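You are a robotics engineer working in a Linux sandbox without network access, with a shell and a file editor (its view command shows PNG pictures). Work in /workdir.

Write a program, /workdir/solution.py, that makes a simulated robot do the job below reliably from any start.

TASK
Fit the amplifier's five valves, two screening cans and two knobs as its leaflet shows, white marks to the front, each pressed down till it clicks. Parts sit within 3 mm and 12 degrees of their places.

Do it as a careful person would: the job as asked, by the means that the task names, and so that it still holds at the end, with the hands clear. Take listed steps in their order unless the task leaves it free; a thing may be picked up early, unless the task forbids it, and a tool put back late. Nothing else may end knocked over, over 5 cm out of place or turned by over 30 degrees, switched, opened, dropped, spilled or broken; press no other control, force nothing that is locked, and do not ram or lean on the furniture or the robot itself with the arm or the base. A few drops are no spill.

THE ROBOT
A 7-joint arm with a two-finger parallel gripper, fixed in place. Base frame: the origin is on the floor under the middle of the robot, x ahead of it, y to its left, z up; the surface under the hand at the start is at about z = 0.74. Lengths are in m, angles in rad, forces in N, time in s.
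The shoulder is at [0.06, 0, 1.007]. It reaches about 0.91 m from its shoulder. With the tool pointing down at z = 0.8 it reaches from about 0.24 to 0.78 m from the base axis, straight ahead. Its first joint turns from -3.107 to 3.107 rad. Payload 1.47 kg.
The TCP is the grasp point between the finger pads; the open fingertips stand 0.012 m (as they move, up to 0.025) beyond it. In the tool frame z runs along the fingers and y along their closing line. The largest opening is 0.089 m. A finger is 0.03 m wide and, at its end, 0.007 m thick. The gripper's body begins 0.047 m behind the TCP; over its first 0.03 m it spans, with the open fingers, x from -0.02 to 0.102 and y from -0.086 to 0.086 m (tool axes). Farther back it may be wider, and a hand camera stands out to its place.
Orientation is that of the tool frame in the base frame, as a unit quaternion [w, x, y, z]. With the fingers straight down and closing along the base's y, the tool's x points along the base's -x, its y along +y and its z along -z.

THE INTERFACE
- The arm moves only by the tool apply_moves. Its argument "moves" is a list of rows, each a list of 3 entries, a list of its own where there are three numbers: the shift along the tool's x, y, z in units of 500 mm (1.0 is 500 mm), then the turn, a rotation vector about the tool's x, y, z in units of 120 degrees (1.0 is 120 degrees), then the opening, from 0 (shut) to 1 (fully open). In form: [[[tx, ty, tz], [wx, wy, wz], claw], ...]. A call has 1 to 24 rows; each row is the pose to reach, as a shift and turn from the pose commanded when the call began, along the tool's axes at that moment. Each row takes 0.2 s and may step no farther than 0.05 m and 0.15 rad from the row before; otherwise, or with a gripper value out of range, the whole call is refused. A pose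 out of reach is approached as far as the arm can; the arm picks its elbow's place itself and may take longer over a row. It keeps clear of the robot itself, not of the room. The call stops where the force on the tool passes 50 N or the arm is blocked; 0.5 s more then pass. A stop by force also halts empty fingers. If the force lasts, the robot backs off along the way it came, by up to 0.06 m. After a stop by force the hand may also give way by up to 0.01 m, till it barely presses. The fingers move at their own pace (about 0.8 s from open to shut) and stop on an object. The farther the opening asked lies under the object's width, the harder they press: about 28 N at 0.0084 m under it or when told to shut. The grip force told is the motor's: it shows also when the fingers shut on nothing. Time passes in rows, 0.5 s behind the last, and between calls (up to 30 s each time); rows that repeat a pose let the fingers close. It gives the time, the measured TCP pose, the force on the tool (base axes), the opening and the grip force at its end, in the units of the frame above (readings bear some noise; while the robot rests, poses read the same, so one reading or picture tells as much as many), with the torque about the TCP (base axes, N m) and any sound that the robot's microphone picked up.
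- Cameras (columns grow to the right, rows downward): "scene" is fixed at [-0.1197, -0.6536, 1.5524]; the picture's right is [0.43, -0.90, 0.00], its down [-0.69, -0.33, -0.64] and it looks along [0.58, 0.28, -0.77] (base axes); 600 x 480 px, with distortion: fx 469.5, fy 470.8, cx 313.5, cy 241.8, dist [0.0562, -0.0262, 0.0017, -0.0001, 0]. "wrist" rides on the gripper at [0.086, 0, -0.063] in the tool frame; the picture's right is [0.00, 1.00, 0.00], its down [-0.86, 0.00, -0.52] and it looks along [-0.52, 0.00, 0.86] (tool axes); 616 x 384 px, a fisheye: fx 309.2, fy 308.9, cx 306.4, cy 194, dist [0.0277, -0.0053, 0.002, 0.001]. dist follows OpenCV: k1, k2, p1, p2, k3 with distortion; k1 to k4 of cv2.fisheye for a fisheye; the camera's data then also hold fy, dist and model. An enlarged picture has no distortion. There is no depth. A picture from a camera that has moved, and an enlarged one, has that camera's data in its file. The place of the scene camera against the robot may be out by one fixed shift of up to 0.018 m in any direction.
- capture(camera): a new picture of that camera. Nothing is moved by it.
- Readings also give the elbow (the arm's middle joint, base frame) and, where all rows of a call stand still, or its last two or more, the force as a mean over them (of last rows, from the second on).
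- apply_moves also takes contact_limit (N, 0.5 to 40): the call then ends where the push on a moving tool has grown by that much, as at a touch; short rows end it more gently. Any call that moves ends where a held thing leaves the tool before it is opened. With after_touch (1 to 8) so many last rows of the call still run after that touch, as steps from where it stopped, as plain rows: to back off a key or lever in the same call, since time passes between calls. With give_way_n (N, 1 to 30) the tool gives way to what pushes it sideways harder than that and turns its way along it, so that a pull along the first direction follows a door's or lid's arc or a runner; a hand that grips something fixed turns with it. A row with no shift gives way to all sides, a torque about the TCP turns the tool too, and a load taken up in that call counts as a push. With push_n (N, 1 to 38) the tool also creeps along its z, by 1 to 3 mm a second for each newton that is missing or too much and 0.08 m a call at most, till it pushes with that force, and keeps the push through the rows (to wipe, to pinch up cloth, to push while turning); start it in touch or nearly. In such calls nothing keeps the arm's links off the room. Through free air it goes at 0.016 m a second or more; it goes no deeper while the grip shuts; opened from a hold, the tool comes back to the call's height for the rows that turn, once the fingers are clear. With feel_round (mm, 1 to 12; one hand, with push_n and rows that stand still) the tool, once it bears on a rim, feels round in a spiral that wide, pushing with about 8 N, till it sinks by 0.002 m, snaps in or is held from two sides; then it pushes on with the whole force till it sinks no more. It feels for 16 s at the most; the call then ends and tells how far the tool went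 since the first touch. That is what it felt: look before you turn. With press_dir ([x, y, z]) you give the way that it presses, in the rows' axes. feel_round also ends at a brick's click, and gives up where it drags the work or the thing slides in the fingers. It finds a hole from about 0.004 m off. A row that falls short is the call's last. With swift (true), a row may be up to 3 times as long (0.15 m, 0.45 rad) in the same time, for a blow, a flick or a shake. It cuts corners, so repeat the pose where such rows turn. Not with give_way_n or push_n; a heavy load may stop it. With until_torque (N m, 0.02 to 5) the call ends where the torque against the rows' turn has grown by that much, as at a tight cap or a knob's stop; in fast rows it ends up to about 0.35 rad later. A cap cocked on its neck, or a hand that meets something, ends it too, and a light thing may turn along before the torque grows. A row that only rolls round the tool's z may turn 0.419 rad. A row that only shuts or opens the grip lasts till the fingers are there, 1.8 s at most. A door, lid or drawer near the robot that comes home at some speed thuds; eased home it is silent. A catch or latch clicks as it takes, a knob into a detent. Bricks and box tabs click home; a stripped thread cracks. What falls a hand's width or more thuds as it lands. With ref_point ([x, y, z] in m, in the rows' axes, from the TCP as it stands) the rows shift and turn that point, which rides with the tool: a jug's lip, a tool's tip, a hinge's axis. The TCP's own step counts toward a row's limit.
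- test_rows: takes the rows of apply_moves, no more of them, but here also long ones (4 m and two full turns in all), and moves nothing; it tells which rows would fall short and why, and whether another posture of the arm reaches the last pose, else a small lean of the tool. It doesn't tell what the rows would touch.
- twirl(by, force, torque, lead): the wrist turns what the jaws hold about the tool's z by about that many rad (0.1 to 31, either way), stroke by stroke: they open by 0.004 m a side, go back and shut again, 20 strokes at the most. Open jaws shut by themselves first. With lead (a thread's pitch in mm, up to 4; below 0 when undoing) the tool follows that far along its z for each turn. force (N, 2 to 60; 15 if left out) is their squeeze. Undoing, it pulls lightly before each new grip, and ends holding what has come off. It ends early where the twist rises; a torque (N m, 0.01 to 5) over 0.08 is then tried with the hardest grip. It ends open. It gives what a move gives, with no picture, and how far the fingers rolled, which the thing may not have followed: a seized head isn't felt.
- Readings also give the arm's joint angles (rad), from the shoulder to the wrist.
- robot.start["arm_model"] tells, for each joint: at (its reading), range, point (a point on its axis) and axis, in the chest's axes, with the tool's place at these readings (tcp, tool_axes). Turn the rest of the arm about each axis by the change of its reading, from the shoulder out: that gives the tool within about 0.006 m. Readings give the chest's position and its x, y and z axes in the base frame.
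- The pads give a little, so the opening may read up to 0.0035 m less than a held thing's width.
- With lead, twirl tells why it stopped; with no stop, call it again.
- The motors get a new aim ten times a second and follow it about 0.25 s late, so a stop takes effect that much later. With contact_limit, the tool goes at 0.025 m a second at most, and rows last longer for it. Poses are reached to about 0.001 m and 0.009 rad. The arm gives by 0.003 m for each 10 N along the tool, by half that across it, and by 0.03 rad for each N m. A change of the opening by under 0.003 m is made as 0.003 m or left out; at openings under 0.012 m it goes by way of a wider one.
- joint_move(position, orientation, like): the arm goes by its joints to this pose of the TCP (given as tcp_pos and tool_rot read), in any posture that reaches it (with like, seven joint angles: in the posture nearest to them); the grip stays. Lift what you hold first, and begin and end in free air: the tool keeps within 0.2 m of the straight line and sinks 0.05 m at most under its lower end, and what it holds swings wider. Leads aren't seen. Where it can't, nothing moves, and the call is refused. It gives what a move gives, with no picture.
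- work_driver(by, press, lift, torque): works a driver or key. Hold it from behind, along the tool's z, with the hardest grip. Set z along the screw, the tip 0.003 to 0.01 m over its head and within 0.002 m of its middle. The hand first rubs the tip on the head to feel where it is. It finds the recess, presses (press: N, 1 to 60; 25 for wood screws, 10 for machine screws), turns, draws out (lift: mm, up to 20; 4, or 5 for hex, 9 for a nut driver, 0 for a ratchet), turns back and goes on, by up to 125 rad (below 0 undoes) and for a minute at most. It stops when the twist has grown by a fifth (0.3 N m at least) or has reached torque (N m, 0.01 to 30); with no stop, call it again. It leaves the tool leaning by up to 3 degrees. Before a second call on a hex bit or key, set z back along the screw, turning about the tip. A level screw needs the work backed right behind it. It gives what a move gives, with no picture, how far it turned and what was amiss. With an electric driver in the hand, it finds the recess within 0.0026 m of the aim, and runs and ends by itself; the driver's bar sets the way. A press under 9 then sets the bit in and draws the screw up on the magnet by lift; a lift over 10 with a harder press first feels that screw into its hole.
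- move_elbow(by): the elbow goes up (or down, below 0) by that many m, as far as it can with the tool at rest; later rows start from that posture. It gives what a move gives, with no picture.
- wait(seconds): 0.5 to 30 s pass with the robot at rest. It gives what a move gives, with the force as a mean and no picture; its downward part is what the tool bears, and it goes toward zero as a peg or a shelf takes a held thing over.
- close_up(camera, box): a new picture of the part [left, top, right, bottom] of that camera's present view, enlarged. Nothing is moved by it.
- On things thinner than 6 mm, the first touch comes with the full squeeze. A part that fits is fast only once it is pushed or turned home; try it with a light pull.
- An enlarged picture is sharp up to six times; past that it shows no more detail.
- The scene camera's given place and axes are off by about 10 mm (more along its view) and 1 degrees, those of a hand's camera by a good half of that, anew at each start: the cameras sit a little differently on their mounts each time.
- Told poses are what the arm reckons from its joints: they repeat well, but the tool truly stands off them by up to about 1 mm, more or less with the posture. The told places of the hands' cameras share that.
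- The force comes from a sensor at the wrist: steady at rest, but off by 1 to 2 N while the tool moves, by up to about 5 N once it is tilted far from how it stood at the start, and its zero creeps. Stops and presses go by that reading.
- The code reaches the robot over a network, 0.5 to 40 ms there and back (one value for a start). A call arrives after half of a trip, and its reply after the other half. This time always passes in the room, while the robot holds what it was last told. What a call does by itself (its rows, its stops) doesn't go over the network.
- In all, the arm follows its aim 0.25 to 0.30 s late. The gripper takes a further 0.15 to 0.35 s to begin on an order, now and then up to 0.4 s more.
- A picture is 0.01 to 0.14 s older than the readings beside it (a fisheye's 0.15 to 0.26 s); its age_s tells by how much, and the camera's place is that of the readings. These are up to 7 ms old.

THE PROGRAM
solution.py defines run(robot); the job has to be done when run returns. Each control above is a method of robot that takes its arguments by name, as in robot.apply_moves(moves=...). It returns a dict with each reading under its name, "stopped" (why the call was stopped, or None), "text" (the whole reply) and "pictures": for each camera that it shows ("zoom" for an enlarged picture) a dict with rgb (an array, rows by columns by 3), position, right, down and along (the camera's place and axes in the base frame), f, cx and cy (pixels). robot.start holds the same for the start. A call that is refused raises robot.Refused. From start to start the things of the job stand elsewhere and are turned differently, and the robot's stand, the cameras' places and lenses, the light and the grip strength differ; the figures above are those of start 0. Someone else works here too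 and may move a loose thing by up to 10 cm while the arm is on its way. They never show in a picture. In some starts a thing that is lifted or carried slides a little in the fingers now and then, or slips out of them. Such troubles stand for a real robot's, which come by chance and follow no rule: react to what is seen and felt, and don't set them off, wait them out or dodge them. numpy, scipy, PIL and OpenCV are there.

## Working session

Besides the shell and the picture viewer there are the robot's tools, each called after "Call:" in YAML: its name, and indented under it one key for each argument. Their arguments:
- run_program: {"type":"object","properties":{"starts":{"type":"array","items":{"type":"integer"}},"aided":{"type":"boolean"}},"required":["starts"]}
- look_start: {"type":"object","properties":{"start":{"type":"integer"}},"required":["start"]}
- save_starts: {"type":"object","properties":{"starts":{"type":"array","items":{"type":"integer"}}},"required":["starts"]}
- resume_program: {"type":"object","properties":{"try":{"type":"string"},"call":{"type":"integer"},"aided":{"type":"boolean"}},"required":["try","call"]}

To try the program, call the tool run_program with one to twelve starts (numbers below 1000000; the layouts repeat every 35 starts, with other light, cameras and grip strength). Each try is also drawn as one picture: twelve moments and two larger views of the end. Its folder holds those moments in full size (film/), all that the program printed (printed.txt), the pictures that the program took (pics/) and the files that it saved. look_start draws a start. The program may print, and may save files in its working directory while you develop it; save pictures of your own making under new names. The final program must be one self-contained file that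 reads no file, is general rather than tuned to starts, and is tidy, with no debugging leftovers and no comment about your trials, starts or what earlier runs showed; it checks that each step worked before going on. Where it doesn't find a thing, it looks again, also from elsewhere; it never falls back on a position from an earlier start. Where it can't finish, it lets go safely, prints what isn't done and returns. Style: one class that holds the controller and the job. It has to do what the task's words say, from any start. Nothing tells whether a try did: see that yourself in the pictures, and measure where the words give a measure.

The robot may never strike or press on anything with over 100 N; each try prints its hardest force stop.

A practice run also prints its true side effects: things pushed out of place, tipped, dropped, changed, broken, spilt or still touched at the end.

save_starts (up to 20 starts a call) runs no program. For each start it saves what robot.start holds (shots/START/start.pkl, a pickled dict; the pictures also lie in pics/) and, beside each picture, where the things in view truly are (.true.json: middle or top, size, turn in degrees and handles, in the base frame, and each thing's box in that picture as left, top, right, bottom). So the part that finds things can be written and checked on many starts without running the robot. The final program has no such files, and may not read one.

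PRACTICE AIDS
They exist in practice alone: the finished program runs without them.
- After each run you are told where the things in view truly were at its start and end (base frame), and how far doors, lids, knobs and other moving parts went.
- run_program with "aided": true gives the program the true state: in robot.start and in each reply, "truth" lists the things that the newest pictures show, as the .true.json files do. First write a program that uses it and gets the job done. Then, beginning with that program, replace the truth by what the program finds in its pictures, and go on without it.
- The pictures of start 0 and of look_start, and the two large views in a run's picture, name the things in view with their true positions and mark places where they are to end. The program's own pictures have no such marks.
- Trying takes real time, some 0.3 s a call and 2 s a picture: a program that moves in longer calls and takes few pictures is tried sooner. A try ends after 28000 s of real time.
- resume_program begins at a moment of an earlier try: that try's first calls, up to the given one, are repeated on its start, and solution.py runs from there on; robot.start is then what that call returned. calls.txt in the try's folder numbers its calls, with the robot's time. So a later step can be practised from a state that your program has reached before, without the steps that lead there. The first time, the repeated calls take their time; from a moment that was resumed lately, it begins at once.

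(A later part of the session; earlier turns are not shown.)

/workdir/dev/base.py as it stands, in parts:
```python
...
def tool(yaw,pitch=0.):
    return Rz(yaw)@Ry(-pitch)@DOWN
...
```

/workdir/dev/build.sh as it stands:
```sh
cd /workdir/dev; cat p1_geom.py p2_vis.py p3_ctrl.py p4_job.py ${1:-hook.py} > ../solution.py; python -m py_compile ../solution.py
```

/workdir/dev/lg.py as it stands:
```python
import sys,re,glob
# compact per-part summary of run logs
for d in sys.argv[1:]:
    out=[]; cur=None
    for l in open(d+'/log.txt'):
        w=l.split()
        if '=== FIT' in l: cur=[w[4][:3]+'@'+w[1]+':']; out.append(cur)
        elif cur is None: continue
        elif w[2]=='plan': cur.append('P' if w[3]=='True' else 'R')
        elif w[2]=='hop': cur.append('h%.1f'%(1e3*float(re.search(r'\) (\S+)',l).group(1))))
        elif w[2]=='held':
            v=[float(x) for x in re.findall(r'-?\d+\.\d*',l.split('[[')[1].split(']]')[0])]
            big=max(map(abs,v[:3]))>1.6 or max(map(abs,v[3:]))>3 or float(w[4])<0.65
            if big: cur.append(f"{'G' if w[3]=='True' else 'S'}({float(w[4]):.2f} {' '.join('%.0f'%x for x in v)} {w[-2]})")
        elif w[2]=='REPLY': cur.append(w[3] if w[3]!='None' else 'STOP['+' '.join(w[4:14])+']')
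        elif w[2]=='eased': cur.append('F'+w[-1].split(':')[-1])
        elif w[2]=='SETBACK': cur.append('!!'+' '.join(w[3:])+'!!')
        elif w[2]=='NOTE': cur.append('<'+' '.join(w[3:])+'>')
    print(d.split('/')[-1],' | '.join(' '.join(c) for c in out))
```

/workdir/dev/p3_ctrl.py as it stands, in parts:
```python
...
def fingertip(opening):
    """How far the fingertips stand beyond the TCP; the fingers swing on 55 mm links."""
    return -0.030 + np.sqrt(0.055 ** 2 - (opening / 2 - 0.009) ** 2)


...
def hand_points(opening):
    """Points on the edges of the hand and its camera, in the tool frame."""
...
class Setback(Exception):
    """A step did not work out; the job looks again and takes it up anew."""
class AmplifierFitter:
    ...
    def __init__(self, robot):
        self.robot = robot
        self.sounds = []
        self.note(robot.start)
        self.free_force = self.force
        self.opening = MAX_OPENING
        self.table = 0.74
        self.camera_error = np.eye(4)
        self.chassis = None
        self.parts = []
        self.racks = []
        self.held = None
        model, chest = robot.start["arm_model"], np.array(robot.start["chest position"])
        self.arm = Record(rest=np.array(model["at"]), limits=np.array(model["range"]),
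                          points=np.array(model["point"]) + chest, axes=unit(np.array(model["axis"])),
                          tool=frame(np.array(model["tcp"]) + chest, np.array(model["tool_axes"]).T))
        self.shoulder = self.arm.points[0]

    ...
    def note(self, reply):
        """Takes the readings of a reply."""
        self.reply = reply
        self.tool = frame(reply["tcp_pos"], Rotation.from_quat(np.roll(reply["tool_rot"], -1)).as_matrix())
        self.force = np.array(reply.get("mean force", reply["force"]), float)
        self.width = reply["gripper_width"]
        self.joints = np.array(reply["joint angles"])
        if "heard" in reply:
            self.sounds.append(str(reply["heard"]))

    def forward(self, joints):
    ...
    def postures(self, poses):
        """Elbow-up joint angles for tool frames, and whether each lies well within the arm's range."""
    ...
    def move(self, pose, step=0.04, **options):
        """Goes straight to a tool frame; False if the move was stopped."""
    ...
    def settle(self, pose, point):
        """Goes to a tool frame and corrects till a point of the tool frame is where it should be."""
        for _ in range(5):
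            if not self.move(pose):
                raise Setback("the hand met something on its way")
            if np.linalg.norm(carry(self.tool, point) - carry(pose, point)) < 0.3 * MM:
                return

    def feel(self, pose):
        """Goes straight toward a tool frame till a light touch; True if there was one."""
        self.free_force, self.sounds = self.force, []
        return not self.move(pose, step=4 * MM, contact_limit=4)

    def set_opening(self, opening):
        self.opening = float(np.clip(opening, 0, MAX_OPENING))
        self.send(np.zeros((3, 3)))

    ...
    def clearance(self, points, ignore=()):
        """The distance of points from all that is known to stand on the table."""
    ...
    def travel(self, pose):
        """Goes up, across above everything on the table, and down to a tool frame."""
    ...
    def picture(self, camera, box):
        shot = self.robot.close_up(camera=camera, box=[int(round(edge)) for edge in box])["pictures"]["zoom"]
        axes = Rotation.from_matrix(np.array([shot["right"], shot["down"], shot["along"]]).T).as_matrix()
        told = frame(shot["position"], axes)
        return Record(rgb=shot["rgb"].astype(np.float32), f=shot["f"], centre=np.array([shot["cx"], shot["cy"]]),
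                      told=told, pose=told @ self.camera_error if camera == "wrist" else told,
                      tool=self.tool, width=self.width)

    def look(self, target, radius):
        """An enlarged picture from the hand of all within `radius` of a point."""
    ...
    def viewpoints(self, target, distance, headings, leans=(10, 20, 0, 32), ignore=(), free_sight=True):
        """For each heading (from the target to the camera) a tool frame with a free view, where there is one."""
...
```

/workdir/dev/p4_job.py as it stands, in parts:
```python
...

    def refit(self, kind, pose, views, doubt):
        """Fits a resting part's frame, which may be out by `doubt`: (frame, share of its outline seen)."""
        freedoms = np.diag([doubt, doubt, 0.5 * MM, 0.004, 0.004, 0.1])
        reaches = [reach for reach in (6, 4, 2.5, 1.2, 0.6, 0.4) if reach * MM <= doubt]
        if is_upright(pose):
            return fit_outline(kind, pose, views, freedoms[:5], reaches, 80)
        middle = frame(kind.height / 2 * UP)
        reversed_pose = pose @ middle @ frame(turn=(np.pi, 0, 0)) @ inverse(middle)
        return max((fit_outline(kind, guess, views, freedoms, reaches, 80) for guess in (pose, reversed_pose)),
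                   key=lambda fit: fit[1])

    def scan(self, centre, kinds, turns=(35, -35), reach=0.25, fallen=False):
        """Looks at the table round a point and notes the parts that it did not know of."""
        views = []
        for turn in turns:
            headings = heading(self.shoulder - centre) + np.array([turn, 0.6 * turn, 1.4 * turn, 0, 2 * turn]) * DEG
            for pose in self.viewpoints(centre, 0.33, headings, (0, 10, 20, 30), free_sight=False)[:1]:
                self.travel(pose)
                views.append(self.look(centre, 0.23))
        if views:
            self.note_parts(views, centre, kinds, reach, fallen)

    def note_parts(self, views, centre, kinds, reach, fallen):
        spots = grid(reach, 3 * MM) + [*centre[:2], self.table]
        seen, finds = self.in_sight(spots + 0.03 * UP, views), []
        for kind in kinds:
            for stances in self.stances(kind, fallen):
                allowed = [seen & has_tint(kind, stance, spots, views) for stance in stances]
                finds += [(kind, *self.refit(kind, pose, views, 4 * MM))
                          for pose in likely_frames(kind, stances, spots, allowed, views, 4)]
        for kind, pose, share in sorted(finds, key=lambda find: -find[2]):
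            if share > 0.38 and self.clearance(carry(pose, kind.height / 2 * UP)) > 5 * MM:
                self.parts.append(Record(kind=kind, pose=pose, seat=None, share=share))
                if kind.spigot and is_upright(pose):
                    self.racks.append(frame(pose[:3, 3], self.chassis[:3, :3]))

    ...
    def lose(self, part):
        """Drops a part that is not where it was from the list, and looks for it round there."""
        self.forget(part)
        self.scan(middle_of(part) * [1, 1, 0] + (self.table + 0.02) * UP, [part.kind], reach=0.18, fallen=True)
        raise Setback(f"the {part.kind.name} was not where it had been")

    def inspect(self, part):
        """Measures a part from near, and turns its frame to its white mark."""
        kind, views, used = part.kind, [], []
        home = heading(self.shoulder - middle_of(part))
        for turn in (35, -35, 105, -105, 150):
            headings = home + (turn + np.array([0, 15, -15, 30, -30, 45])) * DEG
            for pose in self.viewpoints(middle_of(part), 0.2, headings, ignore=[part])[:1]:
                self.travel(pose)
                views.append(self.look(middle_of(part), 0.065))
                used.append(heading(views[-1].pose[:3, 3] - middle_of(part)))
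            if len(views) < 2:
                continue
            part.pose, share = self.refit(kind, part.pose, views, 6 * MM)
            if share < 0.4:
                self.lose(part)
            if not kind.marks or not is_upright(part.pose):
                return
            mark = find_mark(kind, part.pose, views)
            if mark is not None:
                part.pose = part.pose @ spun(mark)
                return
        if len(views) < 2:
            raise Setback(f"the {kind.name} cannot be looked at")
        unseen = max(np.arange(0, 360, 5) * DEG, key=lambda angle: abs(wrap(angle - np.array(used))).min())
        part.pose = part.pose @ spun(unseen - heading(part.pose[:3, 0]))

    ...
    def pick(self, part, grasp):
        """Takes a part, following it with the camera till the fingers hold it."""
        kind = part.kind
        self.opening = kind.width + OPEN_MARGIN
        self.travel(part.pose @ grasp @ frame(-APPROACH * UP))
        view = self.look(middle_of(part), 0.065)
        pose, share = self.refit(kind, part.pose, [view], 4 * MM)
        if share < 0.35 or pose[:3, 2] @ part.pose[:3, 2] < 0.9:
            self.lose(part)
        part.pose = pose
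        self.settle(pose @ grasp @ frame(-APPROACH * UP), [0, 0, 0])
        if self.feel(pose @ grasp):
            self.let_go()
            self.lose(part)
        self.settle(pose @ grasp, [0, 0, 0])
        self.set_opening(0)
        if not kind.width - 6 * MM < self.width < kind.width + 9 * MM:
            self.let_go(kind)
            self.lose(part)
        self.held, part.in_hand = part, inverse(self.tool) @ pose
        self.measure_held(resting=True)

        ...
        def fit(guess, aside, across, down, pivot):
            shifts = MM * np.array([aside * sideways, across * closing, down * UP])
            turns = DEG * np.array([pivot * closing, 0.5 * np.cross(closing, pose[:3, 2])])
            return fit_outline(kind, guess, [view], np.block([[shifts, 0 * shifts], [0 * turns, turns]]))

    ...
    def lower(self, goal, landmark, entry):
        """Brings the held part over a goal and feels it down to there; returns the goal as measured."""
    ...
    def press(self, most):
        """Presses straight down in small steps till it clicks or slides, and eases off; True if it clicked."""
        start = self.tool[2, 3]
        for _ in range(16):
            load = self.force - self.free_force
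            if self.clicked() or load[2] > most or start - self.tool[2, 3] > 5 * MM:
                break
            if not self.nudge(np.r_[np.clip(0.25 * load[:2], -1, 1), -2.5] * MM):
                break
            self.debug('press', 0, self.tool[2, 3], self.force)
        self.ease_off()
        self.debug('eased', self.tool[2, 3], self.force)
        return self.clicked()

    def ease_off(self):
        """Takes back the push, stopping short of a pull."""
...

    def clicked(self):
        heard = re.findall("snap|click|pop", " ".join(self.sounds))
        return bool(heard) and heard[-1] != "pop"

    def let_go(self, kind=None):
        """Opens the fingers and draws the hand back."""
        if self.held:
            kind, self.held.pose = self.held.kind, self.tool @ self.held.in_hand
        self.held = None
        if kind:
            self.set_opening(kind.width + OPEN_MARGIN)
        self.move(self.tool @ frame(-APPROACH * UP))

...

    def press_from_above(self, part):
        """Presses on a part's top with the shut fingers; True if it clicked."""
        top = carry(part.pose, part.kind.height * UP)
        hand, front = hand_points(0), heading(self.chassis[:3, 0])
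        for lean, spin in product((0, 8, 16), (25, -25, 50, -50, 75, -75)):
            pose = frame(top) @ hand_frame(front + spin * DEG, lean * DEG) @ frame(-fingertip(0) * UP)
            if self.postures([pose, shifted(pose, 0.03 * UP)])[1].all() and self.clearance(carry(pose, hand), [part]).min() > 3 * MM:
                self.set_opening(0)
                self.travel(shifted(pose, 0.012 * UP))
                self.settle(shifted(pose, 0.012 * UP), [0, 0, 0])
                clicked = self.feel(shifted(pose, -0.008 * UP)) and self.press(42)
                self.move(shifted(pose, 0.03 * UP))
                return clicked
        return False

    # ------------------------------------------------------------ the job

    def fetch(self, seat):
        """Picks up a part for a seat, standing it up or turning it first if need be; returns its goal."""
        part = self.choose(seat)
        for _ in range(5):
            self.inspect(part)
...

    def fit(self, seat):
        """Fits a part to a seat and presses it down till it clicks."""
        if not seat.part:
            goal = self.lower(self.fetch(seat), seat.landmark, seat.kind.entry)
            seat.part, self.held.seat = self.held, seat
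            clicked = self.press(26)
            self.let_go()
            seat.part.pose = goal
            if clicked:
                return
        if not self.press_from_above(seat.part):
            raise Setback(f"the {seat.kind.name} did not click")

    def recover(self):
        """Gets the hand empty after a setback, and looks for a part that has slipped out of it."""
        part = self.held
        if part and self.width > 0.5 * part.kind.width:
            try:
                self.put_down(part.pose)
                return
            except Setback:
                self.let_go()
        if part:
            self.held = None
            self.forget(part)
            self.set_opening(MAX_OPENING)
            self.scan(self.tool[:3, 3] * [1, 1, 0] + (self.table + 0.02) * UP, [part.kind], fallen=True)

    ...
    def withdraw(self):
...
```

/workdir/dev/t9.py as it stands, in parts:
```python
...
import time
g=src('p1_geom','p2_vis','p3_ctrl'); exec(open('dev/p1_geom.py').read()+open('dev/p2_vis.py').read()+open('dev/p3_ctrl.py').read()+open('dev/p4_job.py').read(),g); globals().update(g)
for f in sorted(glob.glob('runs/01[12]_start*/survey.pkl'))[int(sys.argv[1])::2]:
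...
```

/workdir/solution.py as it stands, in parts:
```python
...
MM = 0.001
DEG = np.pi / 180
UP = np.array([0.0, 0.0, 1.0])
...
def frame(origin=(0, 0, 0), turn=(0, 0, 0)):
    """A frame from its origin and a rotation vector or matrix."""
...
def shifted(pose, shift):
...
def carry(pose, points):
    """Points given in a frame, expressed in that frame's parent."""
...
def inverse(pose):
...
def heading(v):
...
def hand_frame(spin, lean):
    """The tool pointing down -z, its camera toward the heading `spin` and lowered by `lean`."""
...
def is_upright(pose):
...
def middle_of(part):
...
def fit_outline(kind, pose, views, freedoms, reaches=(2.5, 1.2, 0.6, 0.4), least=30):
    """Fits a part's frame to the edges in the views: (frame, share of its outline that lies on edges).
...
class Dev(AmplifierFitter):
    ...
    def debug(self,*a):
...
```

View /workdir/view/a.png

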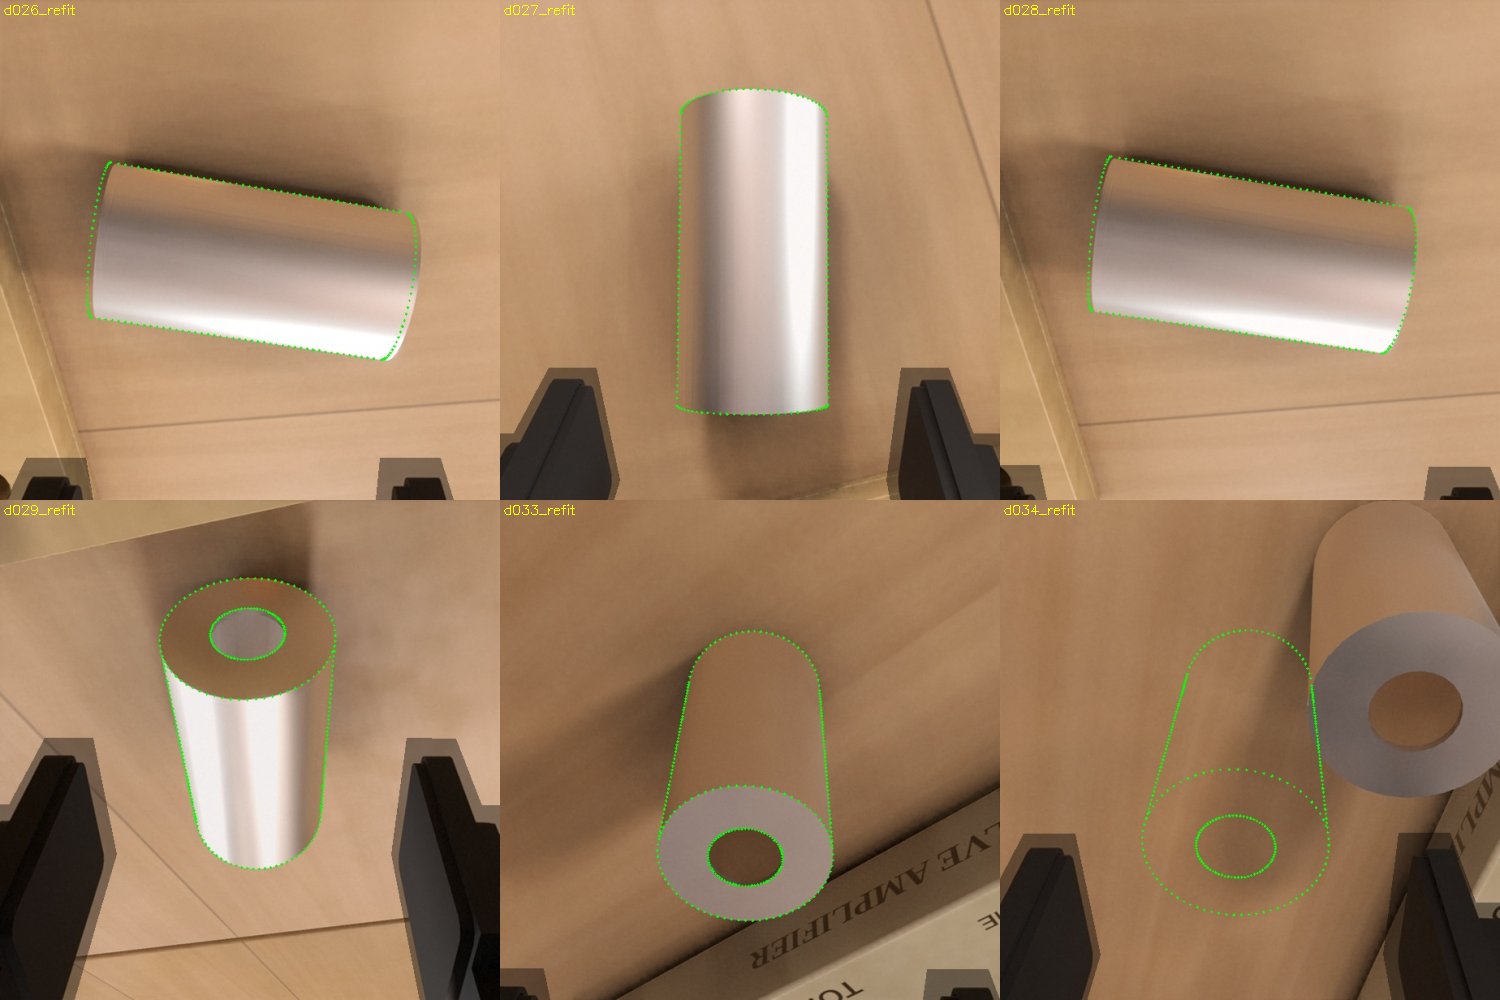

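```bash
cd /workdir; python - <<'EOF'
s=open('dev/p3_ctrl.py').read()
s=s.replace('''        self.free_force, self.sounds = self.force, []
''','''        self.free_force = self.force
''')
s=s.replace('''        if "heard" in reply:
            self.sounds.append(str(reply["heard"]))
''','''        self.listen(reply)

    def listen(self, reply):
        """Keeps track of whether the part at hand has snapped home, or has popped out again."""
        for sound in re.findall("snap|click|pop", str(reply.get("heard", ""))):
            self.clicked = sound != "pop"
''')
s=s.replace("        self.sounds = []\n","        self.clicked = False\n")
s=s.replace('''        shot = self.robot.close_up(camera=camera, box=[int(round(edge)) for edge in box])["pictures"]["zoom"]
''','''        reply = self.robot.close_up(camera=camera, box=[int(round(edge)) for edge in box])
        self.listen(reply)
        shot = reply["pictures"]["zoom"]
''')
open('dev/p3_ctrl.py','w').write(s)

s=open('dev/p4_job.py').read()
old=s[s.index("    def clicked(self):"):s.index("    def let_go(self")]
s=s.replace(old,"")
s=s.replace("self.clicked()","self.clicked")
s=s.replace('''        """Presses straight down in small steps till it clicks or slides, and eases off; True if it clicked."""''','''        """Presses straight down in small steps till it clicks or slides, and eases off; returns the force reached."""''')
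s=s.replace('''            self.debug('press', 0, self.tool[2, 3], self.force)
        self.ease_off()
        self.debug('eased', self.tool[2, 3], self.force)
        return self.clicked
''','''            self.debug('press', 0, self.tool[2, 3], self.force)
        reached = self.force[2] - self.free_force[2]
        self.ease_off()
        self.debug('eased', self.tool[2, 3], self.force)
        return reached
''')
old=s[s.index("    def press_from_above("):s.index("    # ------------------------------------------------------------ the job")]
s=s.replace(old,'''    def press_from_above(self, part):
        """Presses on a part's top with the shut fingers; True if it clicks, or bears a hard push at its full depth."""
        top = carry(part.pose, part.kind.height * UP)
        hand, front = hand_points(0), heading(self.chassis[:3, 0])
        for lean, spin in product((0, 8, 16, 24), (25, -25, 50, -50, 75, -75)):
            pose = frame(top) @ hand_frame(front + spin * DEG, lean * DEG) @ frame(-fingertip(0) * UP)
            if (self.postures([pose, shifted(pose, 0.03 * UP)])[1].all()
                    and self.clearance(carry(pose, hand), [part]).min() > 3 * MM):
                break
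        else:
            return False
        self.withdraw()
        self.set_opening(0)
        self.travel(shifted(pose, 0.012 * UP))
        self.settle(shifted(pose, 0.012 * UP), [0, 0, 0])
        firm = self.feel(shifted(pose, -0.008 * UP)) and self.press(40) > 37
        deep = abs(self.tool[2, 3] - pose[2, 3]) < 2 * MM
        self.move(shifted(pose, 0.03 * UP))
        return self.clicked or (firm and deep)

''')
old=s[s.index("    def fit(self, seat):"):s.index("    def recover(self):")]
s=s.replace(old,'''    def fit(self, seat):
        """Fits a part to a seat and presses it down till it clicks."""
        if not seat.part:
            goal = self.fetch(seat)
            self.clicked = False
            goal = self.lower(goal, seat.landmark, seat.kind.entry)
            seat.part, self.held.seat = self.held, seat
            self.press(26)
            self.let_go()
            seat.part.pose = goal
        if not self.clicked and not self.press_from_above(seat.part):
            seat.part.seat, seat.part = None, None
            raise Setback(f"the {seat.kind.name} did not click")

''')
# refit / inspect
old=s[s.index("    def refit(self"):s.index("    def scan(self")]
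s=s.replace(old,'''    def refit(self, kind, pose, views, doubt):
        """Fits a resting part's frame, which may be out by `doubt`: (frame, share of its outline seen)."""
        freedoms = np.diag([doubt, doubt, 0.5 * MM, 0.004, 0.004, 0.1])
        reaches = [reach for reach in (6, 4, 2.5, 1.2, 0.6, 0.4) if reach * MM <= doubt]
        return fit_outline(kind, pose, views, freedoms[:5] if is_upright(pose) else freedoms, reaches, 80)

    def refit_either_way(self, kind, pose, views, doubt):
        """The same, but for a lying part it also settles which end is the top."""
        middle = frame(kind.height / 2 * UP)
        guesses = [pose] if is_upright(pose) else [pose, pose @ middle @ frame(turn=(np.pi, 0, 0)) @ inverse(middle)]
        return max((self.refit(kind, guess, views, doubt) for guess in guesses), key=lambda fit: fit[1])

''')
s=s.replace("finds += [(kind, *self.refit(kind, pose, views, 4 * MM))","finds += [(kind, *self.refit_either_way(kind, pose, views, 4 * MM))")
old=s[s.index("    def inspect(self"):s.index("            if share < 0.4:\n                self.lose(part)")]
s=s.replace(old,'''    def inspect(self, part):
        """Measures a part from near, a lying one from its ends, and turns its frame to its white mark."""
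        kind, views, used = part.kind, [], []
        if is_upright(part.pose):
            sides, leans = heading(self.shoulder - middle_of(part)) / DEG + np.array([35, -35, 105, -105, 150]), (10, 20, 0, 32)
        else:
            sides, leans = heading(part.pose[:3, 2]) / DEG + np.array([0, 180, 60, 240, -60, 120]), (20, 32, 10)
        for side in sides:
            headings = (side + np.array([0, 15, -15, 30, -30, 45])) * DEG
            for pose in self.viewpoints(middle_of(part), 0.2, headings, leans, ignore=[part])[:1]:
                self.travel(pose)
                views.append(self.look(middle_of(part), 0.065))
                used.append(heading(views[-1].pose[:3, 3] - middle_of(part)))
            if len(views) < 2:
                continue
            part.pose, share = self.refit_either_way(kind, part.pose, views, 6 * MM)
''')
s=s.replace("        if share < 0.35 or pose[:3, 2] @ part.pose[:3, 2] < 0.9:\n","        if share < 0.35:\n")
open('dev/p4_job.py','w').write(s)
EOF
sh dev/build.sh; grep -n "clicked" solution.py
```

```text
484:        self.clicked = False
514:            self.clicked = sound != "pop"
1087:            if self.clicked or load[2] > most or start - self.tool[2, 3] > 5 * MM:
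1138:        return self.clicked or (firm and deep)
1160:            self.clicked = False
1166:        if not self.clicked and not self.press_from_above(seat.part):
```

Call:
run_program:
  starts: [4,8,10,11,12,14,15,16]

```text
start 4: the program ran to its end; ended at 750 s after 569 calls; force stops 0; side effects: none; picture: runs/025_start4/film.png
truly, at the start (base frame, m): brown based valve middle [0.69, 0.156, 0.798], turned -71.0 degrees; black based valve middle [0.615, 0.158, 0.796], turned -41.0 degrees; black based valve middle [0.687, -0.302, 0.796], turned -138.0 degrees; red valve middle [0.612, -0.305, 0.784], turned -53.0 degrees; red valve middle [0.54, 0.16, 0.784], turned -126.0 degrees; screening can middle [0.672, 0.308, 0.76], turned -15.0 degrees; screening can middle [0.547, -0.388, 0.78], turned -111.0 degrees; pointer knob middle [0.552, 0.245, 0.749], turned -127.0 degrees; pointer knob middle [0.484, -0.303, 0.749], turned -92.0 degrees; long valve rack middle [0.615, 0.158, 0.751], turned -91.0 degrees; amplifier chassis middle [0.7, -0.07, 0.792], turned -90.0 degrees
truly, at the end (base frame, m): brown based valve middle [0.756, -0.07, 0.838], turned -91.0 degrees; black based valve middle [0.688, -0.03, 0.836], turned -90.0 degrees; black based valve middle [0.688, -0.11, 0.836], turned -90.0 degrees; red valve middle [0.688, -0.19, 0.824], turned -90.0 degrees; red valve middle [0.688, 0.05, 0.824], turned -89.0 degrees; screening can middle [0.688, 0.05, 0.826], turned -149.0 degrees; screening can middle [0.688, -0.19, 0.826], turned 101.0 degrees; pointer knob middle [0.631, 0.01, 0.799], turned -90.0 degrees; pointer knob middle [0.631, -0.15, 0.799], turned -90.0 degrees; amplifier chassis middle [0.7,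 -0.07, 0.792], turned -90.0 degrees; short valve rack middle [0.65, -0.304, 0.751], turned -88.0 degrees; amplifier leaflet middle [0.951, -0.069, 0.873], turned -94.0 degrees; long valve rack middle [0.615, 0.158, 0.751], turned -91.0 degrees
Setback: the screening can was not where it had been.
All parts are fitted.

start 8: the program ran to its end; ended at 606 s after 447 calls; force stops 0; side effects: none; picture: runs/025_start8/film.png
truly, at the start (base frame, m): brown based valve middle [0.67, 0.105, 0.798], turned -72.0 degrees; black based valve middle [0.595, 0.108, 0.796], turned -42.0 degrees; black based valve middle [0.656, -0.362, 0.796], turned -135.0 degrees; red valve middle [0.581, -0.369, 0.784], turned -50.0 degrees; red valve middle [0.52, 0.111, 0.784], turned -127.0 degrees; screening can middle [0.664, 0.214, 0.78], turned -88.0 degrees; screening can middle [0.492, -0.345, 0.78], turned -107.0 degrees; pointer knob middle [0.484, 0.208, 0.749], turned -68.0 degrees; pointer knob middle [0.59, -0.464, 0.749], turned -10.0 degrees; short valve rack middle [0.618, -0.365, 0.751], turned -85.0 degrees; amplifier chassis middle [0.6, -0.12, 0.792], turned -90.0 degrees
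truly, at the end (base frame, m): brown based valve middle [0.656, -0.12, 0.838], turned -90.0 degrees; black based valve middle [0.588, -0.08, 0.836], turned -90.0 degrees; black based valve middle [0.588, -0.16, 0.836], turned -90.0 degrees; red valve middle [0.588, -0.24, 0.824], turned -89.0 degrees; red valve middle [0.588, 0.0, 0.824], turned -89.0 degrees; screening can middle [0.588, 0.0, 0.826], turned 129.0 degrees; screening can middle [0.588, -0.24, 0.826], turned 105.0 degrees; pointer knob middle [0.531, -0.04, 0.799], turned -90.0 degrees; pointer knob middle [0.531, -0.2, 0.799], turned -90.0 degrees; amplifier chassis middle [0.6, -0.12, 0.792], turned -90.0 degrees; short valve rack middle [0.618, -0.365, 0.751], turned -85.0 degrees; amplifier leaflet middle [0.833, -0.143, 0.873], turned -88.0 degrees; long valve rack middle [0.595, 0.108, 0.751], turned -92.0 degrees
All parts are fitted.

start 10: the program ran to its end; ended at 604 s after 458 calls; force stops 0; side effects: none; picture: runs/025_start10/film.png
truly, at the start (base frame, m): brown based valve middle [0.732, 0.165, 0.798], turned -65.0 degrees; black based valve middle [0.658, 0.159, 0.796], turned -35.0 degrees; black based valve middle [0.623, -0.316, 0.796], turned -146.0 degrees; red valve middle [0.549, -0.307, 0.784], turned -61.0 degrees; red valve middle [0.583, 0.152, 0.784], turned -120.0 degrees; screening can middle [0.688, 0.277, 0.78], turned -63.0 degrees; screening can middle [0.64, -0.391, 0.78], turned -96.0 degrees; pointer knob middle [0.607, 0.267, 0.749], turned -124.0 degrees; pointer knob middle [0.441, -0.28, 0.749], turned 158.0 degrees
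truly, at the end (base frame, m): black based valve middle [0.638, -0.03, 0.836], turned -90.0 degrees; black based valve middle [0.638, -0.11, 0.836], turned -87.0 degrees; red valve middle [0.638, -0.19, 0.824], turned -89.0 degrees; red valve middle [0.638, 0.05, 0.824], turned -90.0 degrees; screening can middle [0.638, 0.05, 0.826], turned 147.0 degrees; screening can middle [0.638, -0.19, 0.826], turned 113.0 degrees; pointer knob middle [0.581, 0.01, 0.799], turned -91.0 degrees; pointer knob middle [0.581, -0.15, 0.799], turned -90.0 degrees; amplifier chassis middle [0.65, -0.07, 0.792], turned -90.0 degrees; short valve rack middle [0.586, -0.311, 0.751], turned -96.0 degrees; long valve rack middle [0.658, 0.159, 0.751], turned -85.0 degrees; amplifier leaflet middle [0.947, -0.047, 0.873], turned -89.0 degrees
All parts are fitted.

start 11: the program ran to its end; ended at 733 s after 551 calls; force stops 0; side effects: none; picture: runs/025_start11/film.png
truly, at the start (base frame, m): brown based valve middle [0.666, 0.259, 0.798], turned -72.0 degrees; black based valve middle [0.591, 0.261, 0.796], turned -42.0 degrees; black based valve middle [0.646, -0.204, 0.796], turned -138.0 degrees; red valve middle [0.571, -0.206, 0.784], turned -53.0 degrees; red valve middle [0.516, 0.264, 0.784], turned -127.0 degrees; screening can middle [0.588, 0.385, 0.76], turned -105.0 degrees; screening can middle [0.574, -0.308, 0.78], turned -99.0 degrees; pointer knob middle [0.415, 0.313, 0.749], turned -172.0 degrees; pointer knob middle [0.419, -0.212, 0.749], turned -3.0 degrees; amplifier chassis middle [0.6, 0.03, 0.792], turned -90.0 degrees; long valve rack middle [0.591, 0.261, 0.751], turned -92.0 degrees; short valve rack middle [0.609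, -0.205, 0.751], turned -88.0 degrees
truly, at the end (base frame, m): brown based valve middle [0.656, 0.03, 0.838], turned -90.0 degrees; black based valve middle [0.588, 0.07, 0.836], turned -90.0 degrees; black based valve middle [0.588, -0.01, 0.836], turned -90.0 degrees; red valve middle [0.588, -0.09, 0.824], turned -90.0 degrees; screening can middle [0.588, 0.15, 0.826], turned -160.0 degrees; screening can middle [0.588, -0.09, 0.826], turned 110.0 degrees; pointer knob middle [0.531, 0.11, 0.799], turned -91.0 degrees; pointer knob middle [0.531, -0.05, 0.799], turned -92.0 degrees; amplifier chassis middle [0.6, 0.03, 0.792], turned -90.0 degrees; short valve rack middle [0.609, -0.205, 0.751], turned -88.0 degrees; long valve rack middle [0.591, 0.261, 0.751], turned -92.0 degrees; amplifier leaflet middle [0.89, 0.13, 0.873], turned -90.0 degrees
All parts are fitted.

start 12: the program ran to its end; ended at 673 s after 511 calls; force stops 0; side effects: none; picture: runs/025_start12/film.png
truly, at the start (base frame, m): brown based valve middle [0.709, 0.118, 0.798], turned -67.0 degrees; black based valve middle [0.634, 0.114, 0.796], turned -37.0 degrees; black based valve middle [0.637, -0.346, 0.796], turned -140.0 degrees; red valve middle [0.562, -0.346, 0.784], turned -55.0 degrees; red valve middle [0.559, 0.111, 0.784], turned -122.0 degrees; screening can middle [0.624, 0.217, 0.78], turned -99.0 degrees; screening can middle [0.721, -0.411, 0.78], turned -73.0 degrees; pointer knob middle [0.493, 0.225, 0.749], turned 178.0 degrees; pointer knob middle [0.583, -0.475, 0.749], turned 41.0 degrees; amplifier chassis middle [0.65, -0.12, 0.792], turned -90.0 degrees; long valve rack middle [0.634, 0.114, 0.751], turned -87.0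 degrees
truly, at the end (base frame, m): brown based valve middle [0.706, -0.12, 0.838], turned -90.0 degrees; black based valve middle [0.638, -0.08, 0.836], turned -90.0 degrees; black based valve middle [0.638, -0.16, 0.836], turned -90.0 degrees; red valve middle [0.638, -0.24, 0.824], turned -89.0 degrees; screening can middle [0.638, 0.0, 0.826], turned 110.0 degrees; screening can middle [0.638, -0.24, 0.826], turned 123.0 degrees; pointer knob middle [0.581, -0.04, 0.799], turned -90.0 degrees; pointer knob middle [0.581, -0.2, 0.799], turned -90.0 degrees; amplifier chassis middle [0.65, -0.12, 0.792], turned -90.0 degrees; short valve rack middle [0.6, -0.346, 0.751], turned -90.0 degrees; amplifier leaflet middle [0.932, -0.113, 0.873], turned -96.0 degrees; long valve rack middle [0.634, 0.114, 0.751], turned -87.0 degrees
Setback: the knob was not where it had been.
All parts are fitted.

start 14: the program ran to its end; ended at 596 s after 426 calls; force stops 0; side effects: none; picture: runs/025_start14/film.png
truly, at the start (base frame, m): brown based valve middle [0.684, 0.172, 0.798], turned -72.0 degrees; black based valve middle [0.609, 0.175, 0.796], turned -42.0 degrees; black based valve middle [0.6, -0.311, 0.796], turned -147.0 degrees; red valve middle [0.525, -0.302, 0.784], turned -62.0 degrees; red valve middle [0.534, 0.178, 0.784], turned -127.0 degrees; screening can middle [0.657, 0.269, 0.78], turned -81.0 degrees; screening can middle [0.656, -0.423, 0.76], turned 119.0 degrees; pointer knob middle [0.461, 0.26, 0.749], turned 47.0 degrees; pointer knob middle [0.426, -0.285, 0.749], turned 1.0 degrees; long valve rack middle [0.609, 0.175, 0.751], turned -92.0 degrees
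truly, at the end (base frame, m): brown based valve middle [0.656, -0.07, 0.838], turned -90.0 degrees; black based valve middle [0.588, -0.03, 0.836], turned -90.0 degrees; black based valve middle [0.588, -0.11, 0.836], turned -90.0 degrees; red valve middle [0.588, -0.19, 0.824], turned -89.0 degrees; screening can middle [0.588, 0.05, 0.826], turned 130.0 degrees; screening can middle [0.454, -0.193, 0.761], turned 36.0 degrees; pointer knob middle [0.461, 0.26, 0.749], turned 47.0 degrees; pointer knob middle [0.426, -0.285, 0.749], turned 1.0 degrees; amplifier chassis middle [0.6, -0.07, 0.792], turned -90.0 degrees; short valve rack middle [0.562, -0.307, 0.751], turned -97.0 degrees; long valve rack middle [0.609, 0.175, 0.751], turned -92.0 degrees
Setback: the screening can was not where it had been.
Setback: the screening can slipped out of the fingers.
Setback: the screening can cannot be reached.
Setback: the screening can cannot be reached.
Setback: the screening can cannot be reached.
Setback: the screening can cannot be reached.
Not fitted: screening can, knob, knob

start 15: the program ran to its end; ended at 657 s after 496 calls; force stops 0; side effects: none; picture: runs/025_start15/film.png
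truly, at the start (base frame, m): brown based valve middle [0.697, 0.227, 0.798], turned -66.0 degrees; black based valve middle [0.622, 0.221, 0.796], turned -36.0 degrees; black based valve middle [0.548, -0.248, 0.796], turned -140.0 degrees; red valve middle [0.473, -0.249, 0.784], turned -55.0 degrees; red valve middle [0.547, 0.216, 0.784], turned -121.0 degrees; screening can middle [0.58, 0.306, 0.78], turned -61.0 degrees; screening can middle [0.667, -0.3, 0.78], turned -102.0 degrees; pointer knob middle [0.395, 0.178, 0.749], turned -142.0 degrees; pointer knob middle [0.604, -0.346, 0.749], turned -43.0 degrees; short valve rack middle [0.51, -0.248, 0.751], turned -90.0 degrees; amplifier chassis middle [0.6, -0.02, 0.792], turned -90.0 degrees
truly, at the end (base frame, m): brown based valve middle [0.656, -0.02, 0.838], turned -91.0 degrees; black based valve middle [0.588, 0.02, 0.836], turned -90.0 degrees; black based valve middle [0.588, -0.06, 0.836], turned -89.0 degrees; red valve middle [0.588, -0.14, 0.824], turned -89.0 degrees; red valve middle [0.588, 0.1, 0.824], turned -90.0 degrees; screening can middle [0.588, 0.1, 0.826], turned 150.0 degrees; screening can middle [0.588, -0.14, 0.826], turned 108.0 degrees; pointer knob middle [0.531, 0.06, 0.799], turned -87.0 degrees; pointer knob middle [0.531, -0.1, 0.799], turned -92.0 degrees; amplifier chassis middle [0.6, -0.02, 0.792], turned -90.0 degrees; short valve rack middle [0.51, -0.248, 0.751], turned -90.0 degrees; long valve rack middle [0.622, 0.221, 0.751], turned -86.0 degrees; amplifier leaflet middle [0.907, 0.063, 0.873], turned -92.0 degrees
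All parts are fitted.

start 16: the program ran to its end; ended at 692 s after 532 calls; force stops 0; side effects: none; picture: runs/025_start16/film.png
truly, at the start (base frame, m): brown based valve middle [0.697, 0.128, 0.798], turned -65.0 degrees; black based valve middle [0.623, 0.122, 0.796], turned -35.0 degrees; black based valve middle [0.581, -0.362, 0.796], turned -139.0 degrees; red valve middle [0.506, -0.363, 0.784], turned -54.0 degrees; red valve middle [0.548, 0.117, 0.784], turned -120.0 degrees; screening can middle [0.451, 0.21, 0.78], turned -92.0 degrees; screening can middle [0.628, -0.478, 0.78], turned -116.0 degrees; pointer knob middle [0.396, 0.148, 0.749], turned -70.0 degrees; pointer knob middle [0.404, -0.358, 0.749], turned -68.0 degrees; amplifier chassis middle [0.6, -0.12, 0.792], turned -90.0 degrees; long valve rack middle [0.623, 0.122, 0.751], turned -85.0 degrees
truly, at the end (base frame, m): brown based valve middle [0.656, -0.12, 0.838], turned -89.0 degrees; black based valve middle [0.588, -0.08, 0.836], turned -90.0 degrees; black based valve middle [0.588, -0.16, 0.836], turned -90.0 degrees; red valve middle [0.588, -0.24, 0.824], turned -90.0 degrees; screening can middle [0.588, 0.0, 0.826], turned 118.0 degrees; screening can middle [0.588, -0.24, 0.826], turned 94.0 degrees; pointer knob middle [0.531, -0.04, 0.799], turned -91.0 degrees; pointer knob middle [0.531, -0.2, 0.799], turned -90.0 degrees; amplifier chassis middle [0.6, -0.12, 0.792], turned -90.0 degrees; short valve rack middle [0.543, -0.362, 0.751], turned -89.0 degrees; amplifier leaflet middle [0.885, -0.198, 0.873], turned -96.0 degrees; long valve rack middle [0.623, 0.122, 0.751], turned -85.0 degrees
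All parts are fitted.
```

```bash
cd /workdir; python dev/lg.py runs/025*; awk '/FIT screening can \[ 12. 120/{f=1} f' runs/025_start14/log.txt | head -40 | cut -c1-250; grep "part " runs/025_start14/log.txt | head -12
```

```text
025_start10 bro@c35: P h1.2 snap F21/2 | bla@c79: P h1.6 snap F25/5 | bla@c124: P h10.1 h1.5 S(0.92 3 2 2 2 -3 4 d14) snap F24/9 | red@c175: P h1.0 snap F22/5 | red@c223: P h1.3 snap F21/3 | scr@c266: P S(0.97 -2 0 0 -0 0 -0 d26) h1.2 snap F22/6 | scr@c317: P S(0.95 -1 0 2 0 1 -0 d32) h1.9 snap F14/3 | kno@c369: P G(0.95 1 -0 0 0 -0 6 d36) h0.8 snap F22/7 | kno@c412: P S(0.89 -2 0 0 0 0 -0 d41) h0.9 snap F20/4
025_start11 bro@c35: P h1.3 snap F21/4 | bla@c80: P h1.7 snap F24/5 | bla@c126: P h2.5 snap F25/6 | red@c165: P h1.5 snap F23/5 | red@c207: P h1.0 snap F23/3 | scr@c253: R h0.8 R h1.0 P h1.2 snap F17/0 | scr@c392: P h1.8 snap F24/3 | kno@c444: P h0.9 snap F16/5 | kno@c485: P G(0.92 -0 0 -0 -0 -0 -4 d50) h1.2 F27/4 snap F33/7
025_start12 bro@c35: P S(0.85 0 1 -0 1 -0 -3 d4) h0.5 snap F21/2 | bla@c82: P h0.7 snap F21/2 | bla@c125: P S(0.93 -0 -0 0 -0 0 5 d14) h1.0 snap F25/6 | red@c170: P h1.1 snap F22/2 | red@c217: P h1.4 snap F20/2 | scr@c260: P S(0.98 0 -2 0 -0 -0 -0 d29) h1.3 snap F15/2 | scr@c309: P h14.6 h2.4 S(0.96 -2 0 1 1 2 0 d37) snap F21/2 | kno@c367: P !!the knob was not where it had been!! | kno@c396: P S(0.95 -1 -1 -2 -0 0 -3 d43) h0.5 snap F24/4 | kno@c443: P h-0.2 F27/4 snap F28/5
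025_start14 bro@c35: P h1.0 snap F23/4 | bla@c82: P S(0.96 2 0 1 -1 2 -1 d9) h2.7 snap F23/5 | bla@c128: P h1.5 snap F23/4 | red@c172: P h1.5 snap F24/6 | red@c214: P S(0.92 0 0 -0 -0 0 -6 d24) h0.9 snap F23/5 | scr@c258: P h0.9 snap F13/3 | scr@c304: R h-0.8 !!the screening can was not where it had been!! | scr@c363: R STOP[stopped in row 4: the held thing left the tool;] !!the screening can slipped out of the fingers!! | scr@c395: !!the screening can cannot be reached!! | scr@c402: !!the screening can cannot be reached!! | scr@c410: !!the screening can cannot be reached!! | scr@c418: !!the screening can cannot be reached!!
025_start15 bro@c35: P h0.5 snap F22/5 | bla@c79: P G(0.97 -2 2 0 -0 -0 0 d7) h2.1 snap F24/6 | bla@c125: P h0.7 snap F21/3 | red@c171: P h1.0 snap F24/5 | red@c217: P S(0.96 2 -2 -2 0 2 -1 d21) h1.0 snap F24/5 | scr@c263: P h1.6 snap F23/4 | scr@c317: P h1.5 snap F20/5 | kno@c377: P h0.9 F30/5 snap F35/7 | kno@c450: P h9.9 h2.9 snap F21/4
025_start16 bro@c35: P S(0.85 7 2 -1 2 -8 -6 d4) h1.5 snap F25/5 | bla@c82: P h1.1 snap F24/3 | bla@c124: P S(0.94 -0 -0 0 0 0 5 d14) h1.7 snap F23/4 | red@c169: P h0.9 snap F24/4 | red@c215: P G(0.89 2 0 0 -0 0 -0 d23) h1.2 snap F23/3 | scr@c258: P h1.2 snap F16/4 | scr@c305: P h1.1 snap F20/4 | kno@c354: R h0.0 P h0.4 F26/6 snap F32/7 | kno@c461: P h9.9 h2.7 F26/5 snap F32/5
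025_start4 bro@c35: P G(0.84 -3 -1 0 0 -0 1 d3) h1.0 snap F23/5 | bla@c81: P h1.2 snap F25/6 | bla@c124: P h3.2 snap F23/4 | red@c171: P h11.9 h3.6 snap F20/1 | red@c217: P h1.2 snap F23/4 | scr@c267: R h0.6 P h16.4 h2.4 S(0.91 -5 -0 0 -0 5 -0 d37) snap F15/2 | scr@c374: P !!the screening can was not where it had been!! | scr@c393: P h2.2 F18/0 snap F25/4 | kno@c472: P G(0.93 -2 -1 0 0 -0 -1 d48) h1.0 snap F28/5 | kno@c518: P h0.5 snap F28/6
025_start8 bro@c35: P h0.1 snap F24/4 | bla@c83: P S(0.78 7 1 -13 2 -10 -2 d8) h-1.3 snap F22/2 | bla@c133: P h1.3 snap F23/5 | red@c174: P h1.0 snap F24/4 | red@c219: P S(0.93 1 0 -0 -0 0 -4 d22) h0.8 snap F22/4 | scr@c265: P h15.9 h3.3 snap F20/3 | scr@c314: P h15.8 snap h-0.7 F-5.2] | kno@c358: P h0.5 snap F24/6 | kno@c404: P h-0.1 snap F22/5
404s c304 === FIT screening can [ 12. 120. -16.]
424s c312 refit screening can 0.8873 [[ 0.9 -0.3 -0.6] [ 0. -0. -0.]] d32 0.0625
424s c312 refit screening can 0.6605 [[0.8 0.4 0.5] [ 0.   0.1 -0. ]] d33 0.0625
424s c312 plan False [[ 9.9  0.  53.3] [ 109.6    0.  -142.8]] [[ 409.8 -134.5  761.9] [ 90.  -52.8  90.3]]
448s c329 held True 0.8799 [[-0.7  0.5 -0.4] [ 0.2  0.2 -0. ]] d34 0.0407
454s c333 held False 0.8609 [[-0.2  0.2  0.3] [-0.2  0.5 -0. ]] d35 0.0407
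454s c333 goal None 0.0010 [[189.6  65.1 -41.2] [-47.1 -80.5 -47.3]]
469s c345 hop (0, 0, 0) -0.0008 [[-0.8  0.   0. ] [ 0.1  0.1 -0.3]]
469s c346 held False 0.9643 [[ 0.  -0.1  0. ] [ 0.1 -0.1 -0. ]] d36 0.0407
469s c346 off [[-0.8 -0.1  0.1] [ 0.2 -0.  -0.3]]
483s c356 refit screening can 0.1992 [[-0.  -5.3 -1.2] [-5.1 -0.  -0. ]] d37 0.0625
483s c356 refit screening can 0.1852 [[0.2 0.7 0.5] [-0.6 -0.   0. ]] d38 0.0625
499s c363 SETBACK the screening can was not where it had been
499s c363 === FIT screening can [ 12. 120. -16.]
510s c370 refit screening can 0.7687 [[0.3 0.3 0.3] [-0.3 -0.  -0. ]] d39 0.0625
510s c370 refit screening can 0.5556 [[ 0.2 -0.6 -0.3] [-0.2  0.1  0. ]] d40 0.0625
510s c370 plan False [[11.8  0.  50.5] [  96.7    0.  -151.8]] [[410.8 165.6 761.1] [ 89.8 -53.1  90. ]]
529s c387 held True 0.9788 [[-0.3  0.2 -0.8] [0.2 0.2 0. ]] d41 0.0400
531s c388 REPLY None stopped in row 4: the held thing left the tool; the commanded pose is now the measured one [[ 444.6 -174.   920.6] [ 79.2 136.1 -17.7]] 0.0000 [ 0.2 -0.4  0.1]
531s c388 SETBACK the screening can slipped out of the fingers
547s c395 === FIT screening can [ 12. 120. -16.]
559s c402 refit screening can 0.9218 [[-0.1  0.4  0.2] [-0.2  0.  -0. ]] d42 0.0889
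559s c402 refit screening can 0.6954 [[-0.2 -0.7 -0.2] [-0.2  0.1  0. ]] d43 0.0889
559s c402 SETBACK the screening can cannot be reached
559s c402 === FIT screening can [ 12. 120. -16.]
570s c410 refit screening can 0.9227 [[ 0.1  0.  -0.3] [ 0.1 -0.   0. ]] d44 0.0889
570s c410 refit screening can 0.7024 [[0.  0.1 0.3] [ 0.1  0.1 -0. ]] d45 0.0889
570s c410 SETBACK the screening can cannot be reached
570s c410 === FIT screening can [ 12. 120. -16.]
582s c418 refit screening can 0.7627 [[-0.4 -0.6 -0.3] [-0.4 -0.1 -0. ]] d46 0.0889
582s c418 refit screening can 0.5422 [[-0.6 -0.   0.3] [-0.4  0.1  0. ]] d47 0.0889
582s c418 SETBACK the screening can cannot be reached
582s c418 === FIT screening can [ 12. 120. -16.]
594s c426 refit screening can 0.7048 [[ 0.3 -0.2  0.2] [-0.3  0.  -0. ]] d48 0.0889
594s c426 refit screening can 0.4950 [[ 0.2 -0.2 -0.2] [-0.3  0.1  0. ]] d49 0.0889
594s c426 SETBACK the screening can cannot be reached
60s c35 part black valve [[ 599.7 -311.1  762.8] [-0.2 -0.   0. ]] 0.7890
60s c35 part knob [[ 425.3 -283.5  741.3] [ 0.  -0.1  0. ]] 0.7729
60s c35 part screening can [[ 636.5 -388.5  761. ] [ 90.  -52.7  90.4]] 0.6605
60s c35 part red valve [[ 525.1 -302.   763. ] [-0.  -0.1  0. ]] 0.6047
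60s c35 part black valve [[608.8 175.2 763. ] [-0.1 -0.1  0. ]] 0.7967
60s c35 part screening can [[657.3 269.  740.9] [-0.   0.1  0. ]] 0.7873
60s c35 part knob [[460.8 260.8 740.9] [ 0. -0.  0.]] 0.7157
60s c35 part brown valve [[683.9 172.1 762.7] [-0.1 -0.1  0. ]] 0.7146
60s c35 part red valve [[534.  178.8 763. ] [ 0.1 -0.1  0. ]] 0.7065
```

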